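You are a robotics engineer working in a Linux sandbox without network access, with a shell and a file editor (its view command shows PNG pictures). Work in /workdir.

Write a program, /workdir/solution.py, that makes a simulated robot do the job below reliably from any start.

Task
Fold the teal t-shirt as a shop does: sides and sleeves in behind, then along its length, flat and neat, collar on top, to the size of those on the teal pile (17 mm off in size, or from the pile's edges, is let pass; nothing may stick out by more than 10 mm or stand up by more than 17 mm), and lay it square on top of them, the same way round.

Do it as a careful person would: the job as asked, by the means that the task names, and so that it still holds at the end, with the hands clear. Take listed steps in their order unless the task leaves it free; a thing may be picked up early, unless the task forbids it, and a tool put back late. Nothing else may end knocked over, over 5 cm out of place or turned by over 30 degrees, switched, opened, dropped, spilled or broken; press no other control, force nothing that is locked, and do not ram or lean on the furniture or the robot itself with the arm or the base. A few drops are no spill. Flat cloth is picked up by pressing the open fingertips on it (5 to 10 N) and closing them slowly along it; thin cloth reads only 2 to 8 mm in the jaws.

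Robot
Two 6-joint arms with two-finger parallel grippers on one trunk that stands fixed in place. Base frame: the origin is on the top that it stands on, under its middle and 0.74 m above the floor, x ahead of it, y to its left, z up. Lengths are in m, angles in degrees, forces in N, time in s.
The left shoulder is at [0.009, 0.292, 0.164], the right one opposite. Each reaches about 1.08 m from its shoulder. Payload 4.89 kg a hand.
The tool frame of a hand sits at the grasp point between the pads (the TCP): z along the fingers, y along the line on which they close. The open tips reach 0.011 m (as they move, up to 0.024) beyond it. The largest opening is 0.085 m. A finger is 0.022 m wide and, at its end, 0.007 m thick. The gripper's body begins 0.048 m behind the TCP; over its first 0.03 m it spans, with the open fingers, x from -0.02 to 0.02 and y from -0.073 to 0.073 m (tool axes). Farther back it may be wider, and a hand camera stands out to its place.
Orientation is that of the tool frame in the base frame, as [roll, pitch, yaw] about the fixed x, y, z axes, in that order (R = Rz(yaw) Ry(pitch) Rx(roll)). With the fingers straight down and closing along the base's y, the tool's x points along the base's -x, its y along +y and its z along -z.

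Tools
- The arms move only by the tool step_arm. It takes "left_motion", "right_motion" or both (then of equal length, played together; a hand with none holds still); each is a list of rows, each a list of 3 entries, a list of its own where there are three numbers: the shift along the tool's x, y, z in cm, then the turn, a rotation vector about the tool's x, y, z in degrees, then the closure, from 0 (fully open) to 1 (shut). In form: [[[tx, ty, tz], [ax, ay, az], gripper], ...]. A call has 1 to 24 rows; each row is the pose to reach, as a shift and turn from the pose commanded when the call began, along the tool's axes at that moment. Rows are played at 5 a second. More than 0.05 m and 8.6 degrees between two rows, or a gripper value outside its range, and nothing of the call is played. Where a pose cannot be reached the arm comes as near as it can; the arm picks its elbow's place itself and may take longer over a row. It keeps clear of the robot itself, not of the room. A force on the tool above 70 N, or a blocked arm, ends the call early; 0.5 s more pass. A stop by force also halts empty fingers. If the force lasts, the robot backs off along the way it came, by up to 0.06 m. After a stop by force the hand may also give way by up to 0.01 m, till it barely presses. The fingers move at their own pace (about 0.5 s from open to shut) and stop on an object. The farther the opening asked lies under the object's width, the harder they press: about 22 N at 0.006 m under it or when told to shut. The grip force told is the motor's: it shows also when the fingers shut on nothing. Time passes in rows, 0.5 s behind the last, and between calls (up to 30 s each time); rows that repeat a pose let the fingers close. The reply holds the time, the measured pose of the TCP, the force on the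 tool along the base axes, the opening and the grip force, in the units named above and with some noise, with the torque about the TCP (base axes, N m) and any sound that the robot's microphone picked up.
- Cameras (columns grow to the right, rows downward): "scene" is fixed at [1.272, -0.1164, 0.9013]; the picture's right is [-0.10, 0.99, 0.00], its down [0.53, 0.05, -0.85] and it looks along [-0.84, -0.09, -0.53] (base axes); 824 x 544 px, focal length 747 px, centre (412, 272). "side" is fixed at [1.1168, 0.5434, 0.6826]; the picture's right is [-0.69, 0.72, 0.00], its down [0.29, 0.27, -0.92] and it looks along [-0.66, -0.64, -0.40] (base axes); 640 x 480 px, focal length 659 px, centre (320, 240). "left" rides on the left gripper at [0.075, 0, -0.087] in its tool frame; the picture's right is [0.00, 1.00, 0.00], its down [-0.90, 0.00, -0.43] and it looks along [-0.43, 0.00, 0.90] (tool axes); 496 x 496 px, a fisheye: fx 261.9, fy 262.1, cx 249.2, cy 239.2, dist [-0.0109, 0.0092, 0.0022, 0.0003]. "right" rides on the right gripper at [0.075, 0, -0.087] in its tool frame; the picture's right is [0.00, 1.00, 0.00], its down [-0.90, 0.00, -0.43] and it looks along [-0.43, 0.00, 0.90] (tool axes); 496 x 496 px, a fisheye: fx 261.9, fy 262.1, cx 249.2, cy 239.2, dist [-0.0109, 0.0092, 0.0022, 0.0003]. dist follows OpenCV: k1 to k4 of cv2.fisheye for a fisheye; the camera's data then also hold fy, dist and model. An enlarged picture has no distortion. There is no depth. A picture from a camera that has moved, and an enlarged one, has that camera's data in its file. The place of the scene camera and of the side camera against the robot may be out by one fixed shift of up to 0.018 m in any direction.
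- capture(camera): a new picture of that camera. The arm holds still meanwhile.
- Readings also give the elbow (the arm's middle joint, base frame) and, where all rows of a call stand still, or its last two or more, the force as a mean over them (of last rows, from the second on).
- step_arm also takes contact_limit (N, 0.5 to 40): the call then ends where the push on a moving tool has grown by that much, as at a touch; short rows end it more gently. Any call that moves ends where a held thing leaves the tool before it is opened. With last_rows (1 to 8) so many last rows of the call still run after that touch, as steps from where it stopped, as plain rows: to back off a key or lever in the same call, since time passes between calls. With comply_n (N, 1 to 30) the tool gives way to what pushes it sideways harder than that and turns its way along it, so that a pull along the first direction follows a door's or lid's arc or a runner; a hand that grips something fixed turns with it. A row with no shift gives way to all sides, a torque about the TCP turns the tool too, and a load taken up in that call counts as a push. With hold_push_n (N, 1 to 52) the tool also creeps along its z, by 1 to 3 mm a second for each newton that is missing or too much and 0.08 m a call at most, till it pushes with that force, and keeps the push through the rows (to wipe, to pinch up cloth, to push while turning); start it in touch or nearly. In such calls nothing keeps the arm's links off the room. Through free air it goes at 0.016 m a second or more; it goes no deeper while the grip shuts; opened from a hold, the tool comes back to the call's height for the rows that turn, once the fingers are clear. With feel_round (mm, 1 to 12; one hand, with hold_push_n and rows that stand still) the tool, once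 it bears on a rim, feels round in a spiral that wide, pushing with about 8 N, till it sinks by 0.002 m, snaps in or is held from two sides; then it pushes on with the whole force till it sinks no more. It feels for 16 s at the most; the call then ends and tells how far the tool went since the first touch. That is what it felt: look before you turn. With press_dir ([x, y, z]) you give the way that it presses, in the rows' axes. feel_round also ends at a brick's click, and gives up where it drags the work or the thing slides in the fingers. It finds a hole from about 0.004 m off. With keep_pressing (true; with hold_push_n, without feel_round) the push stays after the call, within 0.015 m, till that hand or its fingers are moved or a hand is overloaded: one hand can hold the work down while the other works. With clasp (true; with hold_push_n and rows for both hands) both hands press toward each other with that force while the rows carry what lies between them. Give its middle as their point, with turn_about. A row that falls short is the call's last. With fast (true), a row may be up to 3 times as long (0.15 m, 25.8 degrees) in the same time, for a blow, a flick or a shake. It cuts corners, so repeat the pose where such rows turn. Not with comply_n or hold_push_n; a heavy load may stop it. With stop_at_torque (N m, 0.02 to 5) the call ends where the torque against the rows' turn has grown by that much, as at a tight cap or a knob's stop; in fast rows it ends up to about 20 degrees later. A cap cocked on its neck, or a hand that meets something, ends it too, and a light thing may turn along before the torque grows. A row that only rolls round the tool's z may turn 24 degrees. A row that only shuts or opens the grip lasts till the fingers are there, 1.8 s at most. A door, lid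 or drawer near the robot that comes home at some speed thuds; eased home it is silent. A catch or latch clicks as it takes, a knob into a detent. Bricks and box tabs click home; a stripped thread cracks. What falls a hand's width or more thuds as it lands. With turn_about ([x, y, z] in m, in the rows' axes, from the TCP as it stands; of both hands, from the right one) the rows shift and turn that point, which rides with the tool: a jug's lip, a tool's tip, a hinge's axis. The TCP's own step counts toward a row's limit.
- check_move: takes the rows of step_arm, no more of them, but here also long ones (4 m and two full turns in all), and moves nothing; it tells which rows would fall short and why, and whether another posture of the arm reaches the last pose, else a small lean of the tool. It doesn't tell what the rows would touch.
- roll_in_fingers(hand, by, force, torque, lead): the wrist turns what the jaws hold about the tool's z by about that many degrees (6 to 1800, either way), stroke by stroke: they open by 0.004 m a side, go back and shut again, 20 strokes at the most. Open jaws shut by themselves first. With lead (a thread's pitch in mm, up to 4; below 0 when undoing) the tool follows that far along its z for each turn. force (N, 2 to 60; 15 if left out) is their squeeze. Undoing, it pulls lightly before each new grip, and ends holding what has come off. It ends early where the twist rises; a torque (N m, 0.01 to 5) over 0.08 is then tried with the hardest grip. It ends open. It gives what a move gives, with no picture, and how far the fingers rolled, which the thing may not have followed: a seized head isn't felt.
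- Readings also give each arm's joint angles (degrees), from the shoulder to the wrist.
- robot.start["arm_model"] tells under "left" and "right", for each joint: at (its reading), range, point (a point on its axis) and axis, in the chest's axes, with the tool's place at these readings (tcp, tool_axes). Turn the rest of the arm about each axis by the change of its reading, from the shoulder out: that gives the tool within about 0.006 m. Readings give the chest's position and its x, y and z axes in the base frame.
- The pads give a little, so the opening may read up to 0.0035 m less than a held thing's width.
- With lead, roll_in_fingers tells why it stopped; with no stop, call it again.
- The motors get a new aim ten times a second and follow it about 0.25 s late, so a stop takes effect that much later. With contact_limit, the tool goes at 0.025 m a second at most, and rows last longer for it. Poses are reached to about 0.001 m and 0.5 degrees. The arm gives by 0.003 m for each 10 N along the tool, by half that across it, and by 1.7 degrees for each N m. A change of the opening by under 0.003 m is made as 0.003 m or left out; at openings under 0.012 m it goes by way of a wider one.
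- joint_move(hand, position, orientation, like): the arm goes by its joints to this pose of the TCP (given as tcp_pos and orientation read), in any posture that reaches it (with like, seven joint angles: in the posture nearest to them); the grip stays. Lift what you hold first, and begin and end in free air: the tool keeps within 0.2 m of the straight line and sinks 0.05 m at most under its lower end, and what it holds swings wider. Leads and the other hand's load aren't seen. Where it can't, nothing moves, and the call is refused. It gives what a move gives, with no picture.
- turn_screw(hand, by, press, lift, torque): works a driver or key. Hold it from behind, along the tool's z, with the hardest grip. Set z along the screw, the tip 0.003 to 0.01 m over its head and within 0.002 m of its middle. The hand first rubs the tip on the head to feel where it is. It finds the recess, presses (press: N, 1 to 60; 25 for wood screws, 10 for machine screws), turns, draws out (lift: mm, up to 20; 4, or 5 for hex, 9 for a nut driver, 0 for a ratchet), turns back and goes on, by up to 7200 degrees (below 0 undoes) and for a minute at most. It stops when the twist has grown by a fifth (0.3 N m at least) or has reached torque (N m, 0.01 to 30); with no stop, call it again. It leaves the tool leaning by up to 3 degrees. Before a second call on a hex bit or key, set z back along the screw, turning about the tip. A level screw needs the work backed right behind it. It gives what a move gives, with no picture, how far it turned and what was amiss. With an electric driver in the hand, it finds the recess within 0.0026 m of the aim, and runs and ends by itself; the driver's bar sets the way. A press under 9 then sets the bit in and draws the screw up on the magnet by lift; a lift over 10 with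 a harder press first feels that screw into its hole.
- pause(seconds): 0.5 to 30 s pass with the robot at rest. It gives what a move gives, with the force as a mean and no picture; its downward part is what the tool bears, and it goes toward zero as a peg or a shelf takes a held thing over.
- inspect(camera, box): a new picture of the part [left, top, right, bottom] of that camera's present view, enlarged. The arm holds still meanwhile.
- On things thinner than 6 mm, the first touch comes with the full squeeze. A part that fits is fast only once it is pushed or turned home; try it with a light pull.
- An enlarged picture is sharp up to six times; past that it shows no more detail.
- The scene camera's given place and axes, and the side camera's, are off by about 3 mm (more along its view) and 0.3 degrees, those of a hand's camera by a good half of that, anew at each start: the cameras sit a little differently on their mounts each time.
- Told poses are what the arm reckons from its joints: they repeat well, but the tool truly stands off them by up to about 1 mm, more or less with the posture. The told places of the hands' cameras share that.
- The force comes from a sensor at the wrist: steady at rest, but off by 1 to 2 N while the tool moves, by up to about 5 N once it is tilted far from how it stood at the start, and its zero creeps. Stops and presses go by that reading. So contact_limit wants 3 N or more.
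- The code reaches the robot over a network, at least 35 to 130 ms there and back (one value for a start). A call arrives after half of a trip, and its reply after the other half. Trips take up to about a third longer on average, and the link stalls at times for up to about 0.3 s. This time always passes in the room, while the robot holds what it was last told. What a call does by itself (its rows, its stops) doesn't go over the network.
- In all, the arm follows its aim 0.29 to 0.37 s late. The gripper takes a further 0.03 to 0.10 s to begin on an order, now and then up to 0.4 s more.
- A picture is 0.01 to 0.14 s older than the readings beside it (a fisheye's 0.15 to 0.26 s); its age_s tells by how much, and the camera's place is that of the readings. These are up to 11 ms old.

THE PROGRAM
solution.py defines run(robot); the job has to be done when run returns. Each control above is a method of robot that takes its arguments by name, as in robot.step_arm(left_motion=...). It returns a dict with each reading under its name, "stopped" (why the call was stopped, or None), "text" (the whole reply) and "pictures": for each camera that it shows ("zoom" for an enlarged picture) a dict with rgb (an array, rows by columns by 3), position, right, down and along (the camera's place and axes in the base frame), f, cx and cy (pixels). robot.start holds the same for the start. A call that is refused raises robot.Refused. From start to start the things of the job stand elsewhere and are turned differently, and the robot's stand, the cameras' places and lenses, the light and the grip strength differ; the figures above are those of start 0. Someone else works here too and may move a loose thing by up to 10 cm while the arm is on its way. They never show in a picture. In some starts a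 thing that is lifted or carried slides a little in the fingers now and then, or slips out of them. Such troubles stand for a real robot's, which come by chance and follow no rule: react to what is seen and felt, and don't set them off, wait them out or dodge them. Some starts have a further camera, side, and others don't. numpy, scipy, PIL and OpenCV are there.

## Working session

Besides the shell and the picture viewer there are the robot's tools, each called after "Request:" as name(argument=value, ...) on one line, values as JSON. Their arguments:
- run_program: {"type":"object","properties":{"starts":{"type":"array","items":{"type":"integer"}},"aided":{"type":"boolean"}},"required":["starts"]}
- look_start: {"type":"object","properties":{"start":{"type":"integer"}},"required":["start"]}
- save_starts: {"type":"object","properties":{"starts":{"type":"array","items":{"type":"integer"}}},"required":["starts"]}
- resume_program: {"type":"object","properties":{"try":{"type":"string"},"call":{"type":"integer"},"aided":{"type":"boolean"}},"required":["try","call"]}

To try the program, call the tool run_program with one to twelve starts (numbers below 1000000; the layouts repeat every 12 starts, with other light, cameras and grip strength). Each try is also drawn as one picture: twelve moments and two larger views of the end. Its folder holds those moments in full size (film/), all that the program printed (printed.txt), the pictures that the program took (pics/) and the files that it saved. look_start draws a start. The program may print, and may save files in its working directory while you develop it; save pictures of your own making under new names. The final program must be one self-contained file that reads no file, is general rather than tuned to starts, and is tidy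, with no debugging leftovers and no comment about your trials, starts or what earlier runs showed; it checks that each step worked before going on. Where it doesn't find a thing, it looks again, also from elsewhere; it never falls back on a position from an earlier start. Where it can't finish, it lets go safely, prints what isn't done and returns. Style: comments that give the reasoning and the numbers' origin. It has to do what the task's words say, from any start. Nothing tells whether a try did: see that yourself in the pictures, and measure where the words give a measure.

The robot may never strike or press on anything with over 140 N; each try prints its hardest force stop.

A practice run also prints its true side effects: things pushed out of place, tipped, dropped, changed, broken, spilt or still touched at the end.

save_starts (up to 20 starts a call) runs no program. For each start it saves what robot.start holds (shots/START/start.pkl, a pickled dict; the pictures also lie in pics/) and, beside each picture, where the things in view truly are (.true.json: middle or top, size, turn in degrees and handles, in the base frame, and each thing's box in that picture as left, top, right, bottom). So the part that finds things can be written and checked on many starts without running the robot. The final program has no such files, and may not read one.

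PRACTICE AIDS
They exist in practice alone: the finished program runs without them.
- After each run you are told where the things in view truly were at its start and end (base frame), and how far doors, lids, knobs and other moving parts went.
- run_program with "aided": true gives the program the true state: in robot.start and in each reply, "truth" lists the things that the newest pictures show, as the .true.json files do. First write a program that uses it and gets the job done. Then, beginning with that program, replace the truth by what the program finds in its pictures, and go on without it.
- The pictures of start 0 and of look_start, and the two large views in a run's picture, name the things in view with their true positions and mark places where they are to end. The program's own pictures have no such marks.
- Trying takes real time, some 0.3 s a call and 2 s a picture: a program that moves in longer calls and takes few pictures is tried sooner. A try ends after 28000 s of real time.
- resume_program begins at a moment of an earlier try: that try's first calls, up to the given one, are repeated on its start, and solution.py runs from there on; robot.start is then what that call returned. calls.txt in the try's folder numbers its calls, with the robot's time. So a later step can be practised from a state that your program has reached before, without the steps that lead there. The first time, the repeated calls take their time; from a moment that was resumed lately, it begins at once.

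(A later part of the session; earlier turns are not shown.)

```bash
cd /workdir && wc -l src/*.py dev/*.py && cat src/job.py
```

```text
   418 src/arm.py
   628 src/job.py
   239 src/see.py
   149 dev/base.py
    39 dev/cal.py
    33 dev/cal2.py
    25 dev/cam.py
    22 dev/col.py
    56 dev/debug.py
    69 dev/dry.py
    17 dev/e1.py
    19 dev/e2.py
    45 dev/e3.py
    43 dev/e4.py
    86 dev/e5.py
    90 dev/e6.py
    22 dev/fake.py
    64 dev/fitc.py
    22 dev/fitc2.py
    16 dev/g.py
     4 dev/keys.py
    25 dev/kin.py
     8 dev/lib.py
    11 dev/mont.py
    26 dev/r0.py
    17 dev/r1.py
    20 dev/r2.py
    12 dev/r3.py
    27 dev/r4.py
     7 dev/rep.py
    15 dev/t1.py
    11 dev/t2.py
    41 dev/t3.py
    11 dev/t4.py
     7 dev/t5.py
     5 dev/t6.py
    12 dev/t7.py
    11 dev/t8.py
     6 dev/var.py
    35 dev/vis.py
    16 dev/vs.py
    12 dev/x0.py
    28 dev/x1.py
  2469 total
# ---------------------------------------------------------------- the job

PILE_TOP = 0.042     # two shirts of 0.021 m
WIDTH = 0.178        # of the strip; the last fold and the patting add about 0.008 m
GRIP = 0.068         # the hands hold the strip's ends this far from its middle line
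SHOULDERS = 0.115    # the spread shirt's shoulders lie at this x, as near the mast as the hands can work
STRIP = symmetric(np.array([0.5j * WIDTH, 0.387 + 0.5j * WIDTH, 0.403 + 0.057j, NECK, 0.404 + 0.03j, 0.40 + 0.005j]))


def own(hand, corner):
    """That corner of the pattern on this hand's side, with the collar towards the robot."""
    return corner if hand == 'right' else np.conj(corner)


def bite(place, inward, depth=0.022, like=0.0):
    """A grip on an edge: one finger `depth` in on the cloth, the other 0.008 m off it on the top.

    Deeper bites gather a bunch that stays in the cloth.
    """
    return place + depth * inward, inward, depth + 0.008, like


def parked(hand, work=0j):
    """Out of the way of the other hand, which works at that place."""
    return pose(0.42 + 1j * SIDE[hand] * max(0.5, SIDE[hand] * work.imag + 0.35), 0.3, opening=0.04)


class Job:
    def __init__(self, robot):
        self.arms = Arms(robot)
        self.pile = None            # its middle and the direction of its collar
        self.front = 0.56           # the top's front edge, or as much of a deeper top as is used
        self.shirt_at = None        # where to look for the shirt first
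        self.home = None            # where the pile belongs, while it is slid away from there
        self.covered = False        # whether any of the shirt was laid on the pile
        self.print_on_pile = None   # once the shirt lies there folded: its print in the pile's frame
        self.chance = np.random.default_rng(0)      # so that a grip that failed is not tried over and over

    # ------------------------------------------------------------ looking

    def look(self, centre, half, z=0.003, holder=None, height=0.38):
        """A view of the top around `centre` from straight above; the other arm goes out of the way."""
        arms = self.arms
        if holder:
            hand = OTHER[holder]
        else:       # near the middle the hand that is farther in looks, so that the arms do not cross
            hand = min(HANDS, key=lambda h: arms.place(h).real - 1.5 * SIDE[h] * centre.imag)
        # The camera sits 0.075 m on the robot's side of the fingers.
        above = pose(np.clip(centre.real, 0.2, 0.42) + 0.08 + 1j * centre.imag, height, opening=0.04)
        rise = {h: arms.moved(h, up=max(0, 0.14 - arms.height(h))) for h in HANDS}
        ways = {hand: [rise[hand], above]}
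        if not holder and abs(arms.place(OTHER[hand]) - parked(OTHER[hand])[:2] @ [1, 1j]) > 0.02:
            middle = (rise[OTHER[hand]] + parked(OTHER[hand])) / 2
            ways = {hand: [rise[hand], rise[hand] + pose(0j, 0.05), above],
                    OTHER[hand]: [rise[OTHER[hand]], middle, parked(OTHER[hand])]}
        arms.move(ways)
        wide = arms.picture(hand)
        u, v, _ = project(wide, centre + np.array([half, -half, np.conj(half), -np.conj(half)]), z)
        last = wide['rgb'].shape[0] - 1
        box = [int(np.clip(edge, 0, last)) for edge in (u.min(), v.min(), u.max(), v.max())]
        self.pictures = [wide, arms.picture(hand, box)]
        return View(self.pictures, z, centre, half + 0.06 + 0.1j)

    def survey(self):
        """Look over the whole top from both hands; returns their wide pictures."""
        arms = self.arms
        arms.move({hand: [arms.moved(hand, up=max(0, 0.2 - arms.height(hand))),
                          pose(0.4 + 0.34j * SIDE[hand], 0.38, opening=0.04)] for hand in HANDS})
        return [arms.picture(hand) for hand in HANDS]

    def pile_box(self, margin=0.0):
        middle, turn = self.pile
        return middle + turn * (PILE_BOX + margin * (np.sign(PILE_BOX.real) + 1j * np.sign(PILE_BOX.imag)))

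    def look_at_pile(self):
        """Measure the pile closely; someone may have moved it by 0.1 m since it was last seen."""
        if self.print_on_pile:
            return self.check_packet()
        for shift in (0, 0.08, -0.1j, 0.1j):
            self.look(self.pile[0] + shift, 0.16 + 0.16j, PILE_TOP, height=0.3)
            if self.update_pile(self.pictures):
                log_pile(self)  #D
                return
        raise Trouble('the pile is not to be seen')

    def update_pile(self, pictures):
        seen = find_piles(View(pictures, PILE_TOP - 0.003, self.pile[0], 0.24 + 0.24j))
        seen = [pile for pile in seen if abs(pile[0] - self.pile[0]) < 0.14]
        if seen:
            self.pile = min(seen, key=lambda pile: abs(pile[0] - self.pile[0]))
        return bool(seen)

    def get_bearings(self):
        """Find the pile, the top's front edge and the shirt."""
        pictures = self.survey()
        for place in (None, 0.3 + 0j, 0.3 + 0.62j, 0.3 - 0.62j):
            if place is not None:
                self.look(place, 0.25 + 0.25j)
                pictures.append(self.pictures[0])
            piles = [pile for picture in pictures
                     for pile in find_piles(View([picture], PILE_TOP - 0.003, 0.35 + 0j, 0.35 + 0.9j, 0.002))]
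            if piles:
                break
        else:
            raise Trouble('no pile was found')
        self.pile = piles[0]
        views = [View([picture], 0.0, 0.35 + 0j, 0.35 + 0.9j, 0.002) for picture in pictures]
        self.front = min([0.56] + [edge for edge in (front_edge(view, 0) for view in views) if edge])
        self.locate_shirt(views)
        log('bearings', self.pile, self.front, self.shirt_at, self.work_y())  #D

    def shirt_outlines(self, view):
        """The outlines of cloth in the view, without the pile (its lower shirt stands out a little)."""
        pile = view.inside(view.covered_by(self.pile_box(0.015), PILE_TOP))
        return view.outlines(view.cloth() & ~pile, 0.008)

    def locate_shirt(self, views):
        lines = [line for view in views for line in self.shirt_outlines(view)]
        if not lines:
            raise Trouble('the shirt is not to be seen')
        self.shirt_at = max(lines, key=area).mean()

    def look_at_shirt(self, z=0.003, half=0.25 + 0.27j, holder=None, height=0.38):
        """The view and the outline of the shirt, which is searched for if it has gone."""
        for again in (False, True, True):
            if again:
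                self.locate_shirt([View([picture], 0.0, 0.35 + 0j, 0.35 + 0.9j, 0.002) for picture in self.survey()])
            view = self.look(self.shirt_at, half, z, holder, height)
            if not self.home:
                self.update_pile(self.pictures[:1])
            lines = self.shirt_outlines(view)
            if lines:
                line = min(lines, key=lambda line: abs(line.mean() - self.shirt_at))
                log_view(self, view, line)  #D
                if holder or abs(line.mean() - self.shirt_at) < 0.15:
                    return view, Outline(line)
            elif holder:
                break
        raise Trouble('the shirt is not where it should be')

    def work_y(self):
        """The y nearest the middle at which the spread shirt clears the pile by a finger's room."""
        hem = SHOULDERS + 0.41
        room = np.r_[hem - SHIRT[::8], hem + SLEEVE.imag * np.array([1j, -1j])]
        box = self.pile_box()
        return next((y for y in np.arange(0, 0.2, 0.01) * -np.sign(self.pile[0].imag)
                     if distance_to(box, room + 1j * y).min() > 0.045), -0.2 * np.sign(self.pile[0].imag))

    # ------------------------------------------------------------ spreading the shirt

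    def take_loose_corner(self, outline):
        """Pinch a corner that sticks out of the heap, clear of the pile; returns the hand."""
        centre = outline.points.mean()
        corners = outline.corners() + [(place, way(centre - place), 180) for place in outline.points[::25]]
        corners = [corner for corner in corners if corner[0].real < self.front - 0.015
                   and distance_to(self.pile_box(), corner[0])[0] > 0.07 and abs(corner[0]) > 0.1]
        corners.sort(key=lambda corner: corner[2] / 2000 - abs(corner[0] - centre) + self.chance.uniform(0, 0.01)
                     + max(0, 0.2 - abs(corner[0].real + 1j * abs(corner[0].imag) - BASE)))
        for place, inward, _ in corners:
            for hand in ('right', 'left'):
                grip = bite(place, inward)
                if SIDE[hand] * place.imag > -0.14 and len(grips(hand, *grip)[0]):
                    self.arms.move({OTHER[hand]: parked(OTHER[hand], place)})
                    self.arms.pinch({hand: grip}, hover=0.13)
                    return hand
        raise Trouble('no corner of the shirt can be reached')

    def lay_tail(self, holder):
        """Hang the shirt from one hand and lay its tail down in a line towards that hand's side."""
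        arms, hand, side = self.arms, OTHER[holder], SIDE[holder]
        tail = 0.36 + 1j * (self.work_y() - 0.16 * side)
        # No two corners are more than 0.5 m apart, so at 0.56 m the shirt hangs free. Going down
        # as fast as along lays it out without dragging.
        hung = pose(tail, 0.56)
        arms.move({holder: [arms.moved(holder, up=max(0, 0.3 - arms.height(holder))), hung, hung, hung],
                   hand: [parked(hand), pose(tail + 0.06 - 0.36j * side, 0.3, opening=0.04)]})
        arms.move({holder: [pose(tail + 0.02j * side, 0.5), pose(tail + 0.1j * side, 0.44),
                            pose(tail + 0.38j * side, 0.18, lean=-20j * side)]}, step=[0.03, 0.04, 0.047])
        self.shirt_at = tail - 0.03 + 0.05j * side

    def take_far_end(self, holder):
        """With the other hand, pinch what hangs lowest from this one: a sleeve's tip or a hem corner."""
        arms, hand = self.arms, OTHER[holder]
        self.lay_tail(holder)
        _, outline = self.look_at_shirt(half=0.17 + 0.2j, holder=holder, height=0.3)
        line = outline.points
        i = np.argmax(np.abs(line - arms.place(holder)))
        inward = way(way(line[(i + 14) % len(line)] - line[i]) + way(line[i - 14] - line[i])
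                     + 0.3 * way(line.mean() - line[i]))
        arms.pinch({hand: bite(line[i], inward)})

    def pair(self, x, z, span, lean=0.0):
        """Poses for both hands side by side over the work place."""
        return {hand: pose(x + 1j * (self.y + SIDE[hand] * span / 2), z, lean=complex(lean)) for hand in HANDS}

    def follow(self, *pairs, **options):
        self.arms.move({hand: [pair[hand] for pair in pairs] for hand in HANDS}, **options)

    def hang_taut(self):
        """Lift the shirt with both hands and spread them till it is just taut; returns their span."""
        arms, self.y = self.arms, self.work_y()
        span = min(0.44, norm(arms.pose['left'][:3] - arms.pose['right'][:3]))
        self.follow({hand: arms.moved(hand, up=0.05) for hand in HANDS}, *[self.pair(0.36, 0.4, span)] * 4)

        def pull():
            return (arms.force('right') - arms.force('left'))[1]
        slack = pull()
        while span < 0.55:
            span += 0.02
            self.follow(*[self.pair(0.36, 0.4, span)] * 3)
            log('span', span, pull() - slack)  #D
            if pull() - slack > 2:      # the two readings part by about 4 N for 0.015 m of stretch
                log('taut', span, pull() - slack)  #D
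                return span - (pull() - slack) / 270 - 0.004
        raise Trouble('a hand has lost the shirt')

    def take_far_corners(self, outline):
        """Get hold of two corners that are as far apart as the shirt allows; returns their span."""
        hand = self.take_loose_corner(outline)
        for _ in range(3):
            self.take_far_end(hand)
            span = self.hang_taut()
            if span > 0.43:
                return span
            self.arms.move({hand: [self.arms.moved(hand, by * 1j * SIDE[hand], opening=0.04) for by in (0, 0.1)]})
            hand = OTHER[hand]
        raise Trouble('the shirt is tangled')

    def lay_outwards(self, span):
        """Lay the shirt down with the hands going away from the robot; they keep hold."""
        end = self.front - 0.035
        start = max(0.22, end - 0.31)
        self.follow(*[self.pair(start, 0.37, span)] * 4)
        self.follow(self.pair(start + 0.02, 0.29, span, -10), self.pair(end, 0.012, span, -20), step=[0.03, 0.04])
        self.shirt_at = end - 0.17 + 1j * self.y

    def lay_by_sleeves(self):
        """Lay the shirt, held by both sleeves, on its face with the collar towards the robot.

        The shoulders hang down from between the hands and would end under the shirt. So the body is
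        first drawn straight till they all but touch the top; then the hands go back 0.07 m as they
        come down. That lays the shoulders out in front of a pleat, which is then drawn out.
        """
        span = self.hang_taut() - 0.02
        self.follow(*[self.pair(0.595, 0.39, span)] * 4)
        self.follow(*[self.pair(x, z, span, lean) for x, z, lean in V['zlay']], step=[0.025, 0.035, 0.025, 0.03])
        self.arms.let_go({hand: 1j * SIDE[hand] for hand in HANDS})
        self.shirt_at = 0.4 + 1j * self.y
        self.draw_out(self.look_at_shirt()[1].points)

    def draw_out(self, line):
        """Pinch both shoulders and draw them towards the robot; the hem follows by about 0.04 m."""
        middle, spots = (line.imag.min() + line.imag.max()) / 2, {}
        for hand in HANDS:
            edge = line[np.abs(line.imag - middle - 0.08 * SIDE[hand]) < 0.004]
            if not len(edge):
                raise Trouble('the shirt did not spread')
            spots[hand] = bite(edge[np.argmin(edge.real)], 1 + 0j, 0.02, -90.0 * SIDE[hand])
        self.arms.pinch(spots)
        goals = {hand: SHOULDERS + 1j * (self.y + 0.08 * SIDE[hand]) - self.arms.place(hand) for hand in HANDS}
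        self.arms.move({hand: [self.arms.moved(hand, part * by, up) for part, up in ((0.2, 0.02), (0.85, 0.02), (1, 0.008))]
                        for hand, by in goals.items()}, step=0.025)
        self.arms.let_go(dict.fromkeys(HANDS, -1), 0.018)
< truncated lines 309-413 >
...6) for corner in (SLEEVE, HEM))
            log('side', tip.score, hem.score)  #D
            if tip.score < 0.55 or hem.score < 0.55:
                raise Trouble('a side of the shirt does not lie flat')
            spots = {hand: bite(tip.place, -outward, 0.018),        # the hem's grip: a finger's half width up
                     OTHER[hand]: bite(hem.place + 0.013 * turn, -outward, 0.018)}
            self.arms.pinch(spots, hover=0.06)
            # To the mirror image in the fold line, and a little farther: the cloth held came from
            # farther out, and the second flap drags the narrower shirt along.
            self.roll_over({h: spot[0] - outward * (2 * ((spot[0] - origin) / outward).real - WIDTH + farther)
                            for h, spot in spots.items()}, 0.03, 0.008)
            self.shirt_at = origin + 0.21 * turn
            _, outline = self.look_at_shirt()
            log_edges('side', outline, origin, turn)  #D
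            done |= own(hand, STRIP).imag > 0
            origin, turn, off = outline.fit(STRIP[done], tangents(STRIP)[done], origin, turn, (0.04, 0.03, 0.02, 0.012, 0.012))
            log_edges('refit', outline, origin, turn)  #D
        local = (outline.points - origin) / turn
        log('strip', agreement(off), off.max(), np.ptp(local.real), np.ptp(local.imag))  #D
        if not 0.168 < np.ptp(local.imag) < V.get('widest', 0.196) or np.ptp(local.real) < 0.4:
            raise Trouble('the sides are not folded in neatly')
        return origin, turn

    # ------------------------------------------------------------ onto the pile

    def slide(self, hands, spot, opening, height, force, motions):
        """Press the open fingertips on `spot` and take what lies under them along over the smooth top.

        `motions` lists (place, angle) for that spot to pass through. The first of `hands` that can does it.
        """
        arms, turned = self.arms, motions[-1][1]
        for hand, tilt, yaw in product(hands, (0, -12, 12, -24, 24), (-20, -45, 0, -70, 20, 45, -110)):
            yaw, dip = SIDE[hand] * yaw - turned / 2, 0.011 * abs(np.sin(np.radians(tilt)))
            track = np.array([pose(place, height + dip, yaw + angle, tilt * heading(yaw + angle), opening)
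                              for place, angle in ((spot, 0), *motions)])
            if arm_rods(hand, np.r_[track, track + pose(0j, 0.07)])[1].max() < 1e-6:
                break
        else:
            raise Trouble('the arms have no room to slide it')
        arms.move({OTHER[hand]: parked(OTHER[hand], motions[-1][0])})
        arms.press(hand, track[0], force)
        arms.move({hand: track[1:] + pose(0j, arms.height(hand) - track[0][2])}, step=0.03, exact=len(motions))
        arms.move({hand: arms.moved(hand, up=0.08)})

    def swing_strip(self, origin, turn, side):
        """Turn the strip by its collar end till its hem points to that side; returns its origin and turn.

        Drawn sideways at one end it swings about a point 0.12 m from the other and hardly bends.
        It ends with its hem near the middle, where both hands can work one behind the other.
        """
        pivot, angle = origin + 0.12 * turn, degrees(-1j * side / turn)
        arc = [(pivot + 0.265 * turn * heading(a), a) for a in np.linspace(0, angle, 7)[1:]]
        end = pivot.real - 0.02 - 1j * side * max(0.435, abs(arc[-1][0].imag) + 0.03)
        self.slide(['left' if side < 0 else 'right'], origin + 0.385 * turn, 0.04, 0.008, 4, arc + [(end, angle)])
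        return end + 0.385j * side, -1j * side

    def slide_pile(self, middle, turn):
        """Slide and turn the pile to there, looking after each go.

        It turns only from x = 0.35 m outwards, where its corners clear the arms' bases, and a
        twentieth less than the fingers do.
        """
        for _ in range(4):
            start, angle = self.pile[0], degrees(turn / self.pile[1])
            if abs(start - middle) < 0.015 and abs(angle) < 6:
                return
            first, last = (complex(max(0.35, place.real), place.imag) if abs(start - middle) > 0.1 else place
                           for place in (start, middle))
            motions = [(first + part * (last - first), part * angle * 1.05) for part in np.arange(7) / 6]
            self.slide(sorted(HANDS, key=lambda hand: -SIDE[hand] * (start + middle).imag), start, WIDEST,
                       PILE_TOP + (0.02 if self.covered else 0.006), 5, motions + [(middle, angle * 1.05)])
            self.pile = (middle, turn)
            self.look_at_pile()
        raise Trouble('the pile does not slide as it should')

    def look_at_strip(self, origin, turn):
        """The strip's origin, turn and outline, fitted anew from about there."""
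        self.shirt_at = origin + 0.21 * turn
        _, outline = self.look_at_shirt()
        origin, turn, off = outline.fit(STRIP, tangents(STRIP), outline.points.mean() - turn * STRIP.mean(), turn,
                                        (0.06, 0.04, 0.03, 0.02, 0.012, 0.012))
        log_edges('strip', outline, origin, turn); log('fit', agreement(off), agreement(off / 2), off.max())  #D
        if agreement(off / 2) < 0.8:
            raise Trouble('the strip has come apart')
        return origin, turn, outline

    def across(self, direction):
        """For each hand the way to its side of the strip: the one on the pile's side works nearer the robot."""
        outward = 1j * direction * np.sign((1j * direction).real)
        return {hand: -outward * SIDE[hand] * np.sign(self.pile[1].imag) for hand in HANDS}

    def take_end(self, outline, origin, outward):
        """Pinch that end of the strip which points `outward` with both hands."""
        local, spots = (outline.points - origin) / outward, {}
        for hand, across in self.across(outward).items():
            edge = local.real[np.abs(local.imag - GRIP * (across / outward).imag) < 0.004]
            if not len(edge):
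                raise Trouble('the strip has come apart')
            spots[hand] = bite(origin + edge.max() * outward + GRIP * across, -outward, 0.023,
                               -180.0 * SIDE[hand] * (across.real > 0))      # the cameras point away from each other
        self.arms.pinch(spots, 0.004)

    def over_pile(self, path, **options):
        """Move both hands through (distance from the pile's fold end, height above the pile, lean back)."""
        middle, turn = self.pile
        self.arms.move({hand: [pose(middle + turn * (ahead - PILE_HALF.real) + (GRIP + V.get('apart', 0.002)) * across, PILE_TOP + up,
                                    self.arms.pose[hand][3], -lean * turn) for ahead, up, lean in path]
                        for hand, across in self.across(turn).items()}, **options)

    def lay_hem_on_pile(self, origin, turn, outline):
        """Lay the strip's hem half on the pile; lifted first, it does not drag the pile along."""
        if abs((origin - self.pile[0]) / self.pile[1] + PILE_HALF.real + 0.05) > 0.04:
            raise Trouble('the shirt and the pile are out of line')
        self.take_end(outline, origin, -turn)
        self.covered = True
        self.over_pile([(-0.03, 0.04, 0), (0.02, 0.14, 0), (0.05, 0.175, 0)], step=0.025)
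        self.over_pile([(V.get('hem', 0.18), 0.008, 0)], step=0.02)
        self.arms.let_go(dict.fromkeys(HANDS, self.pile[1]), 0.018)

    def fold_collar_over(self):
        """Bring the collar half, which still lies on the top, over onto the hem half."""
        middle, turn = self.pile
        self.shirt_at = middle - 0.2 * turn
        _, outline = self.look_at_shirt()
        log_pile(self)  #D
        top, beyond = STRIP.real > 0.3, ((middle - outline.points) / turn).real.max()
        origin, along, off = outline.fit(STRIP[top], tangents(STRIP)[top], middle - turn * (beyond - NECK.real), -turn)
        log_edges('foot', outline, origin, along); log('beyond', beyond - PILE_HALF.real, agreement(off / 2), (origin + 0.3 * along - middle) / turn, degrees(-along / turn))  #D
        # What is left beyond the pile has to reach its far end, with 0.01 m for the bend.
        if (abs(beyond - 3 * PILE_HALF.real - 0.01) > 0.025 or agreement(off / 2) < 0.7
                or abs(((origin + 0.3 * along - middle) / turn).imag) > 0.025):
            raise Trouble('the hem half does not lie right on the pile')
        self.take_end(outline, origin, along)
        self.over_pile([(-0.2, 0.0, -10), (-0.14, 0.045, -10)], step=0.025)
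        # Over in one swing: a low way scrapes the sleeves back, and on a slow high one they fall open.
        self.over_pile(V['flip'], step=0.148, fast=True)
        self.over_pile([(V.get('end', 0.215), 0.018, 30)], step=0.02)
        self.arms.let_go(dict.fromkeys(HANDS, turn), 0.018)

    def look_at_packet(self):
        """The print's place and turn and the outline of the folded shirt on the pile, or None."""
        for shift in (0, 0.08, -0.1j, 0.1j):
            self.look(self.pile[0] + shift, 0.16 + 0.16j, PILE_TOP, height=0.3)
            prints = find_piles(View(self.pictures, PILE_TOP + 0.024, self.pile[0], 0.24 + 0.24j), 0.6)
            view = View(self.pictures, PILE_TOP + 0.016, self.pile[0], 0.24 + 0.24j)
            log_view(self, view, view.outlines(view.cloth(), 0.01)[0]); log_placed(self, view)  #D
            if prints:
                return (*prints[0], view.outlines(view.cloth(), 0.01)[0])
        self.print_on_pile = None
        raise Trouble('the shirt does not lie face up on the pile')

    def check_packet(self):
        """See that the shirt lies square on the pile; from then on its print tells where the pile is."""
        place, along, line = self.look_at_packet()
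        if self.print_on_pile:
            turn = along / self.print_on_pile[1]
            self.pile = (place - turn * self.print_on_pile[0], turn)
        middle, turn = self.pile
        place, along, line = (place - middle) / turn, along / turn, xy((line - middle) / turn)
        over, larger = np.abs(line).max(0) - xy(PILE_HALF), np.ptp(line, axis=0) - 2 * xy(PILE_HALF)
        log('packet', place, degrees(along), 'over', over, 'larger', larger); log_pile(self)  #D
        self.print_on_pile = None
        if max(*over, *larger) > V.get('limit', 0.014) or abs(place - 0.012) > 0.02 or abs(degrees(along)) > 10:
            raise Trouble('the shirt does not lie square on the pile')
        self.print_on_pile = (place, along)

    def pat(self):
        """Pat the shirt flat with both open fingertips, down to 0.012 m above the pile: that takes about 3 N."""
        middle, turn = self.pile
        hand = 'left' if middle.imag > 0 else 'right'
        yaw = (degrees(turn) + 90 + 20 * SIDE[hand]) % 180 - 90 - 20 * SIDE[hand]
        taps = [pose(middle + turn * complex(x, y), PILE_TOP + up - drawn_back(WIDEST), yaw, opening=WIDEST)
                for x in (-0.085, -0.03, 0.025, 0.075) for y in (0.03, -0.03)
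                for up in (0.055, 0.012, 0.012, 0.012, 0.055, 0.055)]       # repeated, as the arm cuts corners
        self.arms.move({OTHER[hand]: parked(OTHER[hand])})
        self.arms.move({hand: [taps[0] + pose(0j, 0.03)] + taps + [taps[-1] + pose(0j, 0.05)]})

    def fold_onto_pile(self, origin, turn):
        """Fold the strip along its length onto the pile, which is slid up to its hem for that."""
        self.look_at_pile()
        origin, turn, _ = self.look_at_strip(*self.swing_strip(origin, turn, np.sign(self.pile[0].imag)))
        self.look_at_pile()
        self.home = self.pile
        self.slide_pile(origin - turn * (PILE_HALF.real + 0.05), -turn)
        self.lay_hem_on_pile(*self.look_at_strip(origin, turn))
        self.fold_collar_over()
        self.check_packet()

    def return_pile(self):
        if self.home:
            self.slide_pile(*self.home)
            self.home = None

    # ------------------------------------------------------------ when a step has gone wrong

    def put_down(self):
        """Empty both hands; a shirt that hangs from one is lowered beside the pile first."""
        arms = self.arms
        holder = next((hand for hand in HANDS if arms.holds(hand) and arms.height(hand) > 0.04), None)
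        arms.move({hand: [arms.moved(hand, opening=0.04), arms.moved(hand, up=max(0, 0.16 - arms.height(hand)), opening=0.04)]
                   for hand in HANDS if hand != holder})
        if holder:
            place = 0.33 - 1j * np.sign(self.pile[0].imag) * max(0, 0.35 - abs(self.pile[0].imag))
            arms.move({OTHER[holder]: parked(OTHER[holder], place)})
            arms.move({holder: [arms.moved(holder, up=max(0, 0.35 - arms.height(holder))), *[pose(place, 0.5)] * 3,
                                pose(place, 0.08), pose(place, 0.08, opening=0.04), pose(place, 0.2, opening=0.04)]})
            self.shirt_at = place

    def clear_pile(self):
        """Lift the shirt off the pile if it lies there, and put the pile back where it belongs."""
        for shift in (0, -0.06, 0.06j, -0.06j):
            if not self.covered:
                self.look(self.pile[0], 0.16 + 0.16j, PILE_TOP, height=0.3)
                if self.update_pile(self.pictures):
                    break
            middle, turn = self.pile
            hand = 'left' if middle.imag > 0 else 'right'
            self.arms.move({OTHER[hand]: parked(OTHER[hand])})
            try:
                self.arms.pinch({hand: (middle + turn * (shift + 0.02), turn, 0.05, 0.0, 40, PILE_TOP)}, 0.012, 0.09)
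                self.arms.move({hand: self.arms.moved(hand, up=0.05)})
            except Trouble as trouble:
                log('TROUBLE in clear_pile', trouble)  #D
            self.put_down()
            self.covered = False
        self.look_at_pile()
        self.return_pile()

    def run(self):
        """Returns what is not done, or None."""
        problem = None
        for _ in range(V.get('tries', 6)):
            try:
                if problem:
                    self.put_down()
                if self.shirt_at is None:
                    self.get_bearings()
                if not self.print_on_pile:
                    if problem:
                        self.clear_pile()
                    self.fold_onto_pile(*self.fold_sides(*self.spread()))
                self.return_pile()
                self.pat()
                self.check_packet()
                shots(self, (*xy(self.pile[0]), 0.05))  #D
                return None
            except Trouble as trouble:
                problem = trouble
                log('TROUBLE', trouble)  #D
                if self.covered: shots(self, (*xy(self.pile[0]), 0.05), 0.22)  #D
                if self.arms.reply['clock'] > V['until']: break  #D
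        return problem


def run(robot):
    debug_start(robot)  #D
    job = Job(robot)
    problem = job.run()
    log('END', problem, job.arms.reply['clock'])  #D
    if problem:
        print(f'The shirt is not folded and laid on the pile: {problem}.')
```

```bash
cd /workdir && cat src/arm.py
```

```text
"""Fold the teal t-shirt as a shop does and lay it on the pile.

The shirt is shaken out by laying it down from two corners until it lies flat on its
face; its sides, then its length are folded; the packet is turned the pile's way round,
hung from both hands and laid on the pile. Every step ends with a look from a hand camera.

Places and directions on the top are complex numbers, x + iy in the base frame (m).
"""
from itertools import product

import cv2
import numpy as np
from scipy.spatial import cKDTree
from scipy.spatial.transform import Rotation

HANDS = ('left', 'right')
SIDE = {'left': 1, 'right': -1}
OTHER = {'left': 'right', 'right': 'left'}
UP = np.array([0.0, 0.0, 1.0])


class Trouble(Exception):
    """A step did not work; the hands let go and the job goes on from what is then seen."""


def norm(v):
    return np.linalg.norm(v, axis=-1)


def unit(v):
    return v / np.maximum(norm(v), 1e-9)[..., None]


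def way(z):
    """The direction of a complex number, as one of length 1."""
    return z / np.maximum(np.abs(z), 1e-9)


def degrees(z):
    return np.degrees(np.angle(z))


def heading(angle):
    return np.exp(1j * np.radians(angle))


def xy(z):
    return np.stack([np.real(z), np.imag(z)], -1)


# ---------------------------------------------------------------- the arms' geometry

TIP = 0.024          # the shut fingertips end this far beyond the TCP
WIDEST = 0.085       # the largest opening


def pose(place, z, yaw=0.0, lean=0j, opening=0.0):
    """A hand's pose: shut fingertips' x, y, z, yaw, lean in x and y, opening.

    At yaw 0 the jaws close along y and the camera is on the robot's side. The lean points
    where the fingertips point and is as long as the tilt from upright in degrees.
    """
    return np.array([place.real, place.imag, z, yaw, lean.real, lean.imag, opening])


def axes(poses):
    """The tool's axes (as columns) for each pose."""
    c, s = np.cos(np.radians(poses[..., 3])), np.sin(np.radians(poses[..., 3]))
    o = 0 * c
    upright = np.stack([np.stack(row, -1) for row in ((-c, -s, o), (-s, c, o), (o, o, o - 1))], -2)
    tilt = np.radians(np.stack([poses[..., 5], -poses[..., 4], o], -1))
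    return Rotation.from_rotvec(tilt.reshape(-1, 3)).as_matrix().reshape(upright.shape) @ upright


def drawn_back(opening):
    """How much shorter open fingers are than shut ones: 0.057 m links give the 0.013 m told."""
    return 0.057 - np.sqrt(0.057 ** 2 - (max(opening, 0.01) / 2 - 0.005) ** 2)


# The robot stops short of itself but does not say how to get round, and does not guard its
# grippers from each other. So moves are checked on a model of rods, with the link lengths of
# arm_model and radii read off the pictures: base, shoulder, upper arm, elbow, forearm, two
# wrist links, flange, gripper, fingers, camera and the box opposite the camera.
RADII = np.array([.105, .09, .08, .09, .066, .05, .047, .046, .028, .02, .025, .02])
OWN_PAIRS = np.array([(i, j) for i in range(3) for j in range(6, 12)] + [(4, 10), (4, 11)]).T
BASE = 0.06 + 0.42j                                  # the left arm's; the right one is opposite
MAST = np.array([[0.0, 0.0, 0.0], [-0.06, 0.0, 1.0]])


def rod_gap(a, b):
    """The least distance between line segments a and b."""
    def dot(p, q):
        return np.einsum('...k,...k->...', p, q)
    u, v, w = a[..., 1, :] - a[..., 0, :], b[..., 1, :] - b[..., 0, :], a[..., 0, :] - b[..., 0, :]
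    uu, uv, vv, uw, vw = dot(u, u) + 1e-9, dot(u, v), dot(v, v) + 1e-9, dot(u, w), dot(v, w)
    s = np.clip((uv * vw - vv * uw) / (uu * vv - uv * uv + 1e-12), 0, 1)
    t = np.clip((uv * s + vw) / vv, 0, 1)
    s = np.clip((uv * t - uw) / uu, 0, 1)
    return norm(w + s[..., None] * u - t[..., None] * v)


def arm_rods(hand, poses):
    """One arm's rods for each pose (elbow up), and the squared depth to which it breaks limits."""
    mirror = np.array([1, SIDE[hand], 1.0])
    x, y, z = np.moveaxis(axes(poses), -1, 0) * mirror
    tip = poses[:, :3] * mirror
    base = np.array([BASE.real, BASE.imag, 0.164]) + 0 * tip
    flange = tip - 0.266 * z
    radius = norm((flange - base)[:, :2])
    swing = (np.arctan2((flange - base)[:, 1], (flange - base)[:, 0])
             + np.arcsin(np.minimum(1, 0.1335 / radius)))
    out = np.stack([np.cos(swing), np.sin(swing), 0 * swing], -1)
    across = np.cross(UP, out)
    link = np.cross(z, across)
    wrist = flange - 0.1 * unit(link)
    ahead, above = ((wrist - base) * out).sum(-1), (wrist - base)[:, 2]
    reach = np.hypot(ahead, above)
    bend = np.arccos(np.clip((reach ** 2 - 0.425 ** 2 - 0.392 ** 2) / (2 * 0.425 * 0.392), -1, 1))
    rise = np.arctan2(ahead, above) - np.arctan2(0.392 * np.sin(bend), 0.425 + 0.392 * np.cos(bend))
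    elbow = base + 0.425 * (out * np.sin(rise)[:, None] + UP * np.cos(rise)[:, None])
    body, jaw = (0.04 + 0.1 * poses[:, 6:]) * y, poses[:, 6:] / 2 * y
    rods = mirror * np.stack([np.stack(ends, 1) for ends in (
        (base - 0.16 * UP, base + 0.01 * UP),
        (base, base - 0.16 * across),
        (base - 0.138 * across, elbow - 0.138 * across),
        (elbow - 0.02 * across, elbow - 0.15 * across),
        (elbow - 0.007 * across, wrist + 0.127 * across),
        (wrist + 0.16 * across, wrist),
        (wrist - 0.01 * unit(link), flange),
        (flange - 0.02 * z, flange + 0.13 * z),
        (tip - 0.09 * z - body, tip - 0.09 * z + body),
        (tip - 0.03 * z - jaw, tip - 0.03 * z + jaw),
        (tip - 0.115 * z + 0.075 * x, tip - 0.13 * z + 0.03 * x),
        (tip - 0.14 * z - 0.05 * x, tip - 0.14 * z))], 1)
    i, j = OWN_PAIRS
    depth = np.c_[
        RADII[i] + RADII[j] + 0.006 - rod_gap(rods[:, i], rods[:, j]),
        0.15 - rod_gap(rods[:, 0], rods[:, 5]),
        RADII[2:8] + 0.02 - rod_gap(rods[:, 2:8], MAST),
        RADII[8:] + 0.048 - rod_gap(rods[:, 8:], MAST),            # its foot is wider
        -0.15 - rods[:, 2:5, :, 0].min(-1),                        # a wall may stand behind
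        rods[:, 4:, :, 0].max(-1) + RADII[4:] - 0.69,              # and one ahead
        (RADII + 0.004 - rods[..., 2].min(-1))[:, [5, 6, 7, 8, 10, 11]],      # the top
        0.18 - radius, reach - 0.79, 0.16 - reach,                 # folded up or stretched out
        0.2 * (0.4 - norm(link)),                                  # the wrist's dead point
        0.002 * (np.abs(SIDE[hand] * poses[:, 3] - np.degrees(swing)) - 155),
        0.003 * (norm(poses[:, 4:6]) - 62)]
    return rods, (np.maximum(depth, 0) ** 2).sum(1)


def overlap(left, right):
    """The squared depth to which the two arms' rods come nearer each other than 0.012 m."""
    depth = RADII[:, None] + RADII + 0.012 - rod_gap(left[:, :, None], right[:, None])
    return (np.maximum(depth, 0) ** 2).sum((1, 2))


def strain(rows):
    """How deep (m) each row of poses for both hands breaks any limit; 0 where it is clear."""
    (left, a), (right, b) = arm_rods('left', rows['left']), arm_rods('right', rows['right'])
    return np.sqrt(a + b + overlap(left, right))


def relax(rows, hands, freedom):
    """Lean the given hands, in place and smoothly over 5 rows, till the rows are clear.

    The fingertips stay where they are; `freedom` is 0 for a row that must not change.
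    Returns the worst strain that is left.
    """
    leans = [(hand, k) for hand in hands for k in (4, 5)]
    index = np.arange(len(freedom))
    spread = np.maximum(0, 1 - np.abs(index[:, None] - index) / 5)
    for _ in range(25):
        now = strain(rows)
        bad = np.flatnonzero((now > 0.001) & (freedom > 0))
        if not len(bad):
            break
        probe = {hand: np.tile(rows[hand][bad], (len(leans), 1, 1)) for hand in HANDS}
        for n, (hand, k) in enumerate(leans):
            probe[hand][n, :, k] += 0.5
        probed = strain({hand: probe[hand].reshape(-1, 7) for hand in HANDS})
        slope = (probed.reshape(len(leans), -1) - now[bad]).T / 0.5
        step = -unit(slope) * np.minimum(6, (now[bad] + 0.002) / np.maximum(norm(slope), 1e-5))[:, None]
        weight = spread[:, bad] * now[bad] / now[bad].max()
        change = weight @ step / np.maximum(weight.sum(1), 1e-9)[:, None]
        for n, (hand, k) in enumerate(leans):
            rows[hand][:, k] += change[:, n] * spread[:, bad].max(1) * freedom
    return strain(rows)[1:].max()


def grips(hand, place, inward, opening, like=0.0, leeway=20.0, level=0.0):
    """Poses on the top whose jaws close within `leeway` degrees of `inward`, best first.

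    The inner finger comes down on `place`. Both fingertips have to touch, so the hand may
    only tilt about the closing line. Best is upright, along `inward`, with a yaw near `like`.
    """
    off, turn, tilt = (grid.ravel() for grid in np.meshgrid(
        np.linspace(-leeway, leeway, 5), np.arange(-360, 361, 180), np.arange(-48, 49, 6.0)))
    yaw = degrees(inward) - 90 + off + turn
    poses = np.c_[xy(place - opening / 2 * inward * heading(off)),
                  level + 0.011 * np.abs(np.sin(np.radians(tilt))),        # a finger's half width dips
                  yaw, xy(tilt * heading(yaw)), np.full(len(yaw), opening)]
    cost = (off / 20) ** 2 + (tilt / 22) ** 2 + ((yaw - like) / 90) ** 2
    clear = arm_rods(hand, poses)[1] + arm_rods(hand, poses + pose(0j, 0.07))[1] < 1e-6
    best = np.flatnonzero(clear)[np.argsort(cost[clear])][:60]
    return poses[best], cost[best]


# ---------------------------------------------------------------- moving the arms

class Arms:
    """Turns lists of poses into rows of step_arm and keeps track of where the hands are."""

    def __init__(self, robot):
        self.robot = robot
        self.reply = robot.start
        self.pose = {hand: pose(0j, 0, opening=min(WIDEST, self.width(hand))) for hand in HANDS}
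        self.aim = {}
        for hand in HANDS:
            self.take_reading(hand)

    def take_reading(self, hand):
        """Take the measured pose as the commanded one, as the robot does after a stop."""
        tcp = np.array(self.reply[hand + '_tcp_pos'], float)
        tool = Rotation.from_euler('xyz', self.reply[hand + '_orientation'], degrees=True).as_matrix()
        self.aim[hand] = (tcp, tool)
        lean = way(complex(*tool[:2, 2])) * np.degrees(np.arccos(np.clip(-tool[2, 2], -1, 1)))
        upright = Rotation.from_rotvec([-lean.imag, lean.real, 0], degrees=True).apply(tool[:, 0])
        joints = self.reply[hand + '_joint angles']
        wound = SIDE[hand] * (joints[6] - joints[0])       # tells which turn the yaw is in
        yaw = (degrees(-complex(*upright[:2])) - wound + 180) % 360 - 180 + wound
        tip = tcp + TIP * tool[:, 2]
        self.pose[hand] = pose(complex(*tip[:2]), tip[2], yaw, lean, self.pose[hand][6])

    def place(self, hand):
        return complex(*self.pose[hand][:2])

    def height(self, hand):
        return self.pose[hand][2]

    def force(self, hand):
        return np.array(self.reply[hand + '_contact_force'], float)

    def width(self, hand):
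        return self.reply[hand + '_gripper_width']

    def moved(self, hand, by=0j, up=0.0, lean=None, opening=None):
        """The hand's present pose with some changes."""
        new = self.pose[hand] + pose(by, up)
        if lean is not None:
            new[4:6] = xy(lean)
        if opening is not None:
            new[6] = opening
        return new

    def plan(self, ways, step=0.047, exact=0, pace=1):
        """Rows through the waypoints, `step` apart (one value, or one for each leg).

        The last `exact` waypoints keep their lean. Returns the rows and their worst strain.
        """
        start = self.pose
        ways = {hand: list(np.atleast_2d(points)) for hand, points in ways.items()}
        legs = max(map(len, ways.values()))
        points = {hand: [start[hand]] + ways.get(hand, []) for hand in HANDS}
        points = {hand: p + p[-1:] * (legs + 1 - len(p)) for hand, p in points.items()}
        rows, ends = {hand: [start[hand]] for hand in HANDS}, [0]
        for leg, length in enumerate(np.broadcast_to(step, legs)):
            change = {hand: points[hand][leg + 1] - points[hand][leg] for hand in HANDS}
            count = int(np.ceil(max(0.1, *(max(norm(c[:3]) / length, norm(c[3:6]) / 8.4 / pace)
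                                           for c in change.values()))))
            for hand in HANDS:       # the opening changes at once: in steps the jaws would flutter
                rows[hand] += [np.r_[(points[hand][leg] + change[hand] * k / count)[:6],
                                     points[hand][leg + 1][6]] for k in range(1, count + 1)]
            ends.append(ends[-1] + count)
        rows = {hand: np.array(rows[hand]) for hand in HANDS}
        index = np.arange(ends[-1] + 1)
        freedom = np.minimum(1, index / 1.5)
        if exact:
            freedom = np.minimum(freedom, np.clip((ends[-exact] - index) / 1.5, 0, 1))
        return rows, relax(rows, list(ways), freedom)

    def move(self, ways, step=0.047, exact=0, **options):
        """Move the hands through their waypoints; returns whether a contact_limit ended it."""
        pace = 3 if options.get('fast') else 1
        rows, worst = self.plan(ways, step, exact, pace)
        if worst > 0.002: log('STRAIN', worst, [rows[h][strain(rows).argmax()] for h in HANDS])  #D
        if worst > 0.025:
            raise Trouble('the arms have no clear way')
        aims = {hand: [(*self.aim[hand], None)] for hand in ways}
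        for i in range(1, len(rows['left'])):
            legs = {}
            for hand in ways:
                tcp, tool, _ = aims[hand][-1]
                new = axes(rows[hand][i])
                legs[hand] = (tcp, tool, rows[hand][i, :3] - TIP * new[:, 2] - tcp,
                              Rotation.from_matrix(tool.T @ new).as_rotvec())
            # Leaning can take a row past the 0.05 m and 8.6 degrees allowed: then split it.
            parts = int(np.ceil(max(0.1, *(max(norm(shift) / 0.0497, np.degrees(norm(turn)) / 8.55) / pace
                                           for _, _, shift, turn in legs.values()))))
            for hand, (tcp, tool, shift, turn) in legs.items():
                aims[hand] += [(tcp + shift * k, tool @ Rotation.from_rotvec(turn * k).as_matrix(),
                                rows[hand][i, 6]) for k in np.arange(1, parts + 1) / parts]
        for first in range(1, len(aims[next(iter(ways))]), 24):
            if self.play({hand: aims[hand][first:first + 24] for hand in ways}, options):
                return True
        for hand in ways:
            self.pose[hand] = rows[hand][-1]
        return False

    def play(self, aims, options):
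        """One call of step_arm; returns whether a contact_limit ended it."""
        motions = {}
        for hand, rows in aims.items():
            origin, frame = self.aim[hand]
            motions[hand + '_motion'] = [
                [(100 * frame.T @ (tcp - origin)).tolist(),
                 Rotation.from_matrix(frame.T @ tool).as_rotvec(degrees=True).tolist(),
                 float(1 - opening / WIDEST)] for tcp, tool, opening in rows]
        try:
            self.reply = self.robot.step_arm(**motions, **options)
        except self.robot.Refused as refusal:
            for hand in aims:
                self.take_reading(hand)
            raise Trouble(f'a move was refused: {refusal}')
        for hand, rows in aims.items():
            self.aim[hand], self.pose[hand][6] = rows[-1][:2], rows[-1][2]
        missed = max(norm(self.aim[hand][0] - self.reply[hand + '_tcp_pos']) for hand in aims)
        stopped = self.reply['stopped']
        log_step(self, aims, missed)  #D
        if stopped or missed > 0.02:
            for hand in aims:
                self.take_reading(hand)
            if not (stopped and 'contact_limit' in options):
                raise Trouble(stopped or 'a hand fell short of its aim')
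        return bool(stopped)

    def choose(self, wanted):
        """The best grips (hand: arguments of `grips`) that keep the arms apart, or None."""
        poses, costs, rods = {}, {}, {}
        for hand in HANDS:
            poses[hand], costs[hand] = (grips(hand, *wanted[hand]) if hand in wanted
                                        else (self.pose[hand][None], np.zeros(1)))
            if not len(costs[hand]):
                return None
            rods[hand] = arm_rods(hand, poses[hand])[0]
        total = costs['left'][:, None] + costs['right']
        order = np.argsort(total.ravel())
        for first in range(0, len(order), 200):
            i, j = np.unravel_index(order[first:first + 200], total.shape)
            clear = np.flatnonzero(overlap(rods['left'][i], rods['right'][j]) < 1e-6)
            if len(clear):
                return {hand: poses[hand][k[clear[0]]] for hand, k in zip(HANDS, (i, j)) if hand in wanted}
        return None

    def pinch(self, wanted, thickness=0.002, hover=0.07):
        """Press the open fingertips on the cloth with 5 to 10 N and shut them along it."""
        chosen = self.choose(wanted)
        if chosen is None:
            raise Trouble('the cloth is out of reach')
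        inward = {hand: way(wanted[hand][0] - complex(*grip[:2])) for hand, grip in chosen.items()}

        def at(hand, z, opening=None):
            grip = chosen[hand].copy()
            if opening is not None:     # the hand follows the outer finger in, so the inner one does not drag the cloth
                grip += pose(inward[hand] * (grip[6] - opening) / 2 * V.get('scoop', 1), 0, opening=opening - grip[6])
            grip[2] += z - drawn_back(grip[6]) * np.cos(np.radians(norm(grip[4:6])))
            return grip
        for _ in range(3):
            self.move({hand: [self.moved(hand, up=max(0, hover - self.height(hand)), opening=grip[6]),
                              at(hand, hover), at(hand, thickness + 0.014)] for hand, grip in chosen.items()},
                      exact=2 if hover <= 0.07 else 1)
            unloaded = {hand: self.force(hand)[2] for hand in chosen}
            level = dict.fromkeys(chosen, thickness)
            for _ in range(5):
                self.move({hand: at(hand, level[hand]) for hand in chosen}, exact=1)
                load = {hand: self.force(hand)[2] - unloaded[hand] for hand in chosen}
                # Arm and pads give about 0.001 m for each 2.2 N.
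                level = {hand: level[hand] - np.clip((7.5 - load[hand]) / 2200, -0.01, 0.003) for hand in chosen}
                if all(3.5 < load[hand] < 14 for hand in chosen):
                    break
            # Slowly down to 0.012 m; from there the gripper would open again between steps.
            self.move({hand: [at(hand, level[hand], opening) for opening in (*np.linspace(grip[6], 0.013, 4), 0)]
                       for hand, grip in chosen.items()}, exact=5)
            log('pinched', [(h, round(self.width(h), 4), self.force(h)[2] - unloaded[h]) for h in chosen])  #D
            chosen = {hand: grip + pose(0.004 * inward[hand], 0, opening=0.008) for hand, grip in chosen.items() if not self.holds(hand)}
            if not chosen:
                return
            hover = thickness + 0.03
        raise Trouble('the fingers did not get hold of the cloth')

    def press(self, hand, where, force):
        """Set the fingertips down at the pose `where` or below, till they bear about `force`."""
        start = where + pose(0j, -drawn_back(where[6]))
        self.move({hand: [self.moved(hand, up=max(0, 0.12 - self.height(hand)), opening=where[6]),
                          start + pose(0j, 0.07), start]}, exact=2)
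        unloaded = self.force(hand)[2]
        for _ in range(14):
            load = self.force(hand)[2] - unloaded
            if load > 0.7 * force:
                return
            self.move({hand: self.moved(hand, up=-0.004 if load < 0.8 else -0.002)}, exact=1)
        raise Trouble('the fingers found nothing to press on')

    def holds(self, hand):
        """Whether the jaws are shut on cloth: empty they read 0, on a double layer 0.0015 m or more."""
        return self.pose[hand][6] == 0 and self.width(hand) > 0.0009

    def let_go(self, towards, slide=0.03):
        """Open a little and slide off the cloth (hand: direction), which smooths the pinch out."""
        self.move({hand: [self.moved(hand, by * toward, up, opening=self.width(hand) + 0.018)
                          for by, up in ((0, 0), (slide, 0), (slide + 0.01, 0.06))]
                   for hand, toward in towards.items()}, step=[0.02, 0.02, 0.035])

    def picture(self, hand, box=None):
        reply = self.robot.capture(camera=hand) if box is None else self.robot.inspect(camera=hand, box=box)
        self.seen = reply.get('truth')  #D
        return next(iter(reply['pictures'].values()))
```

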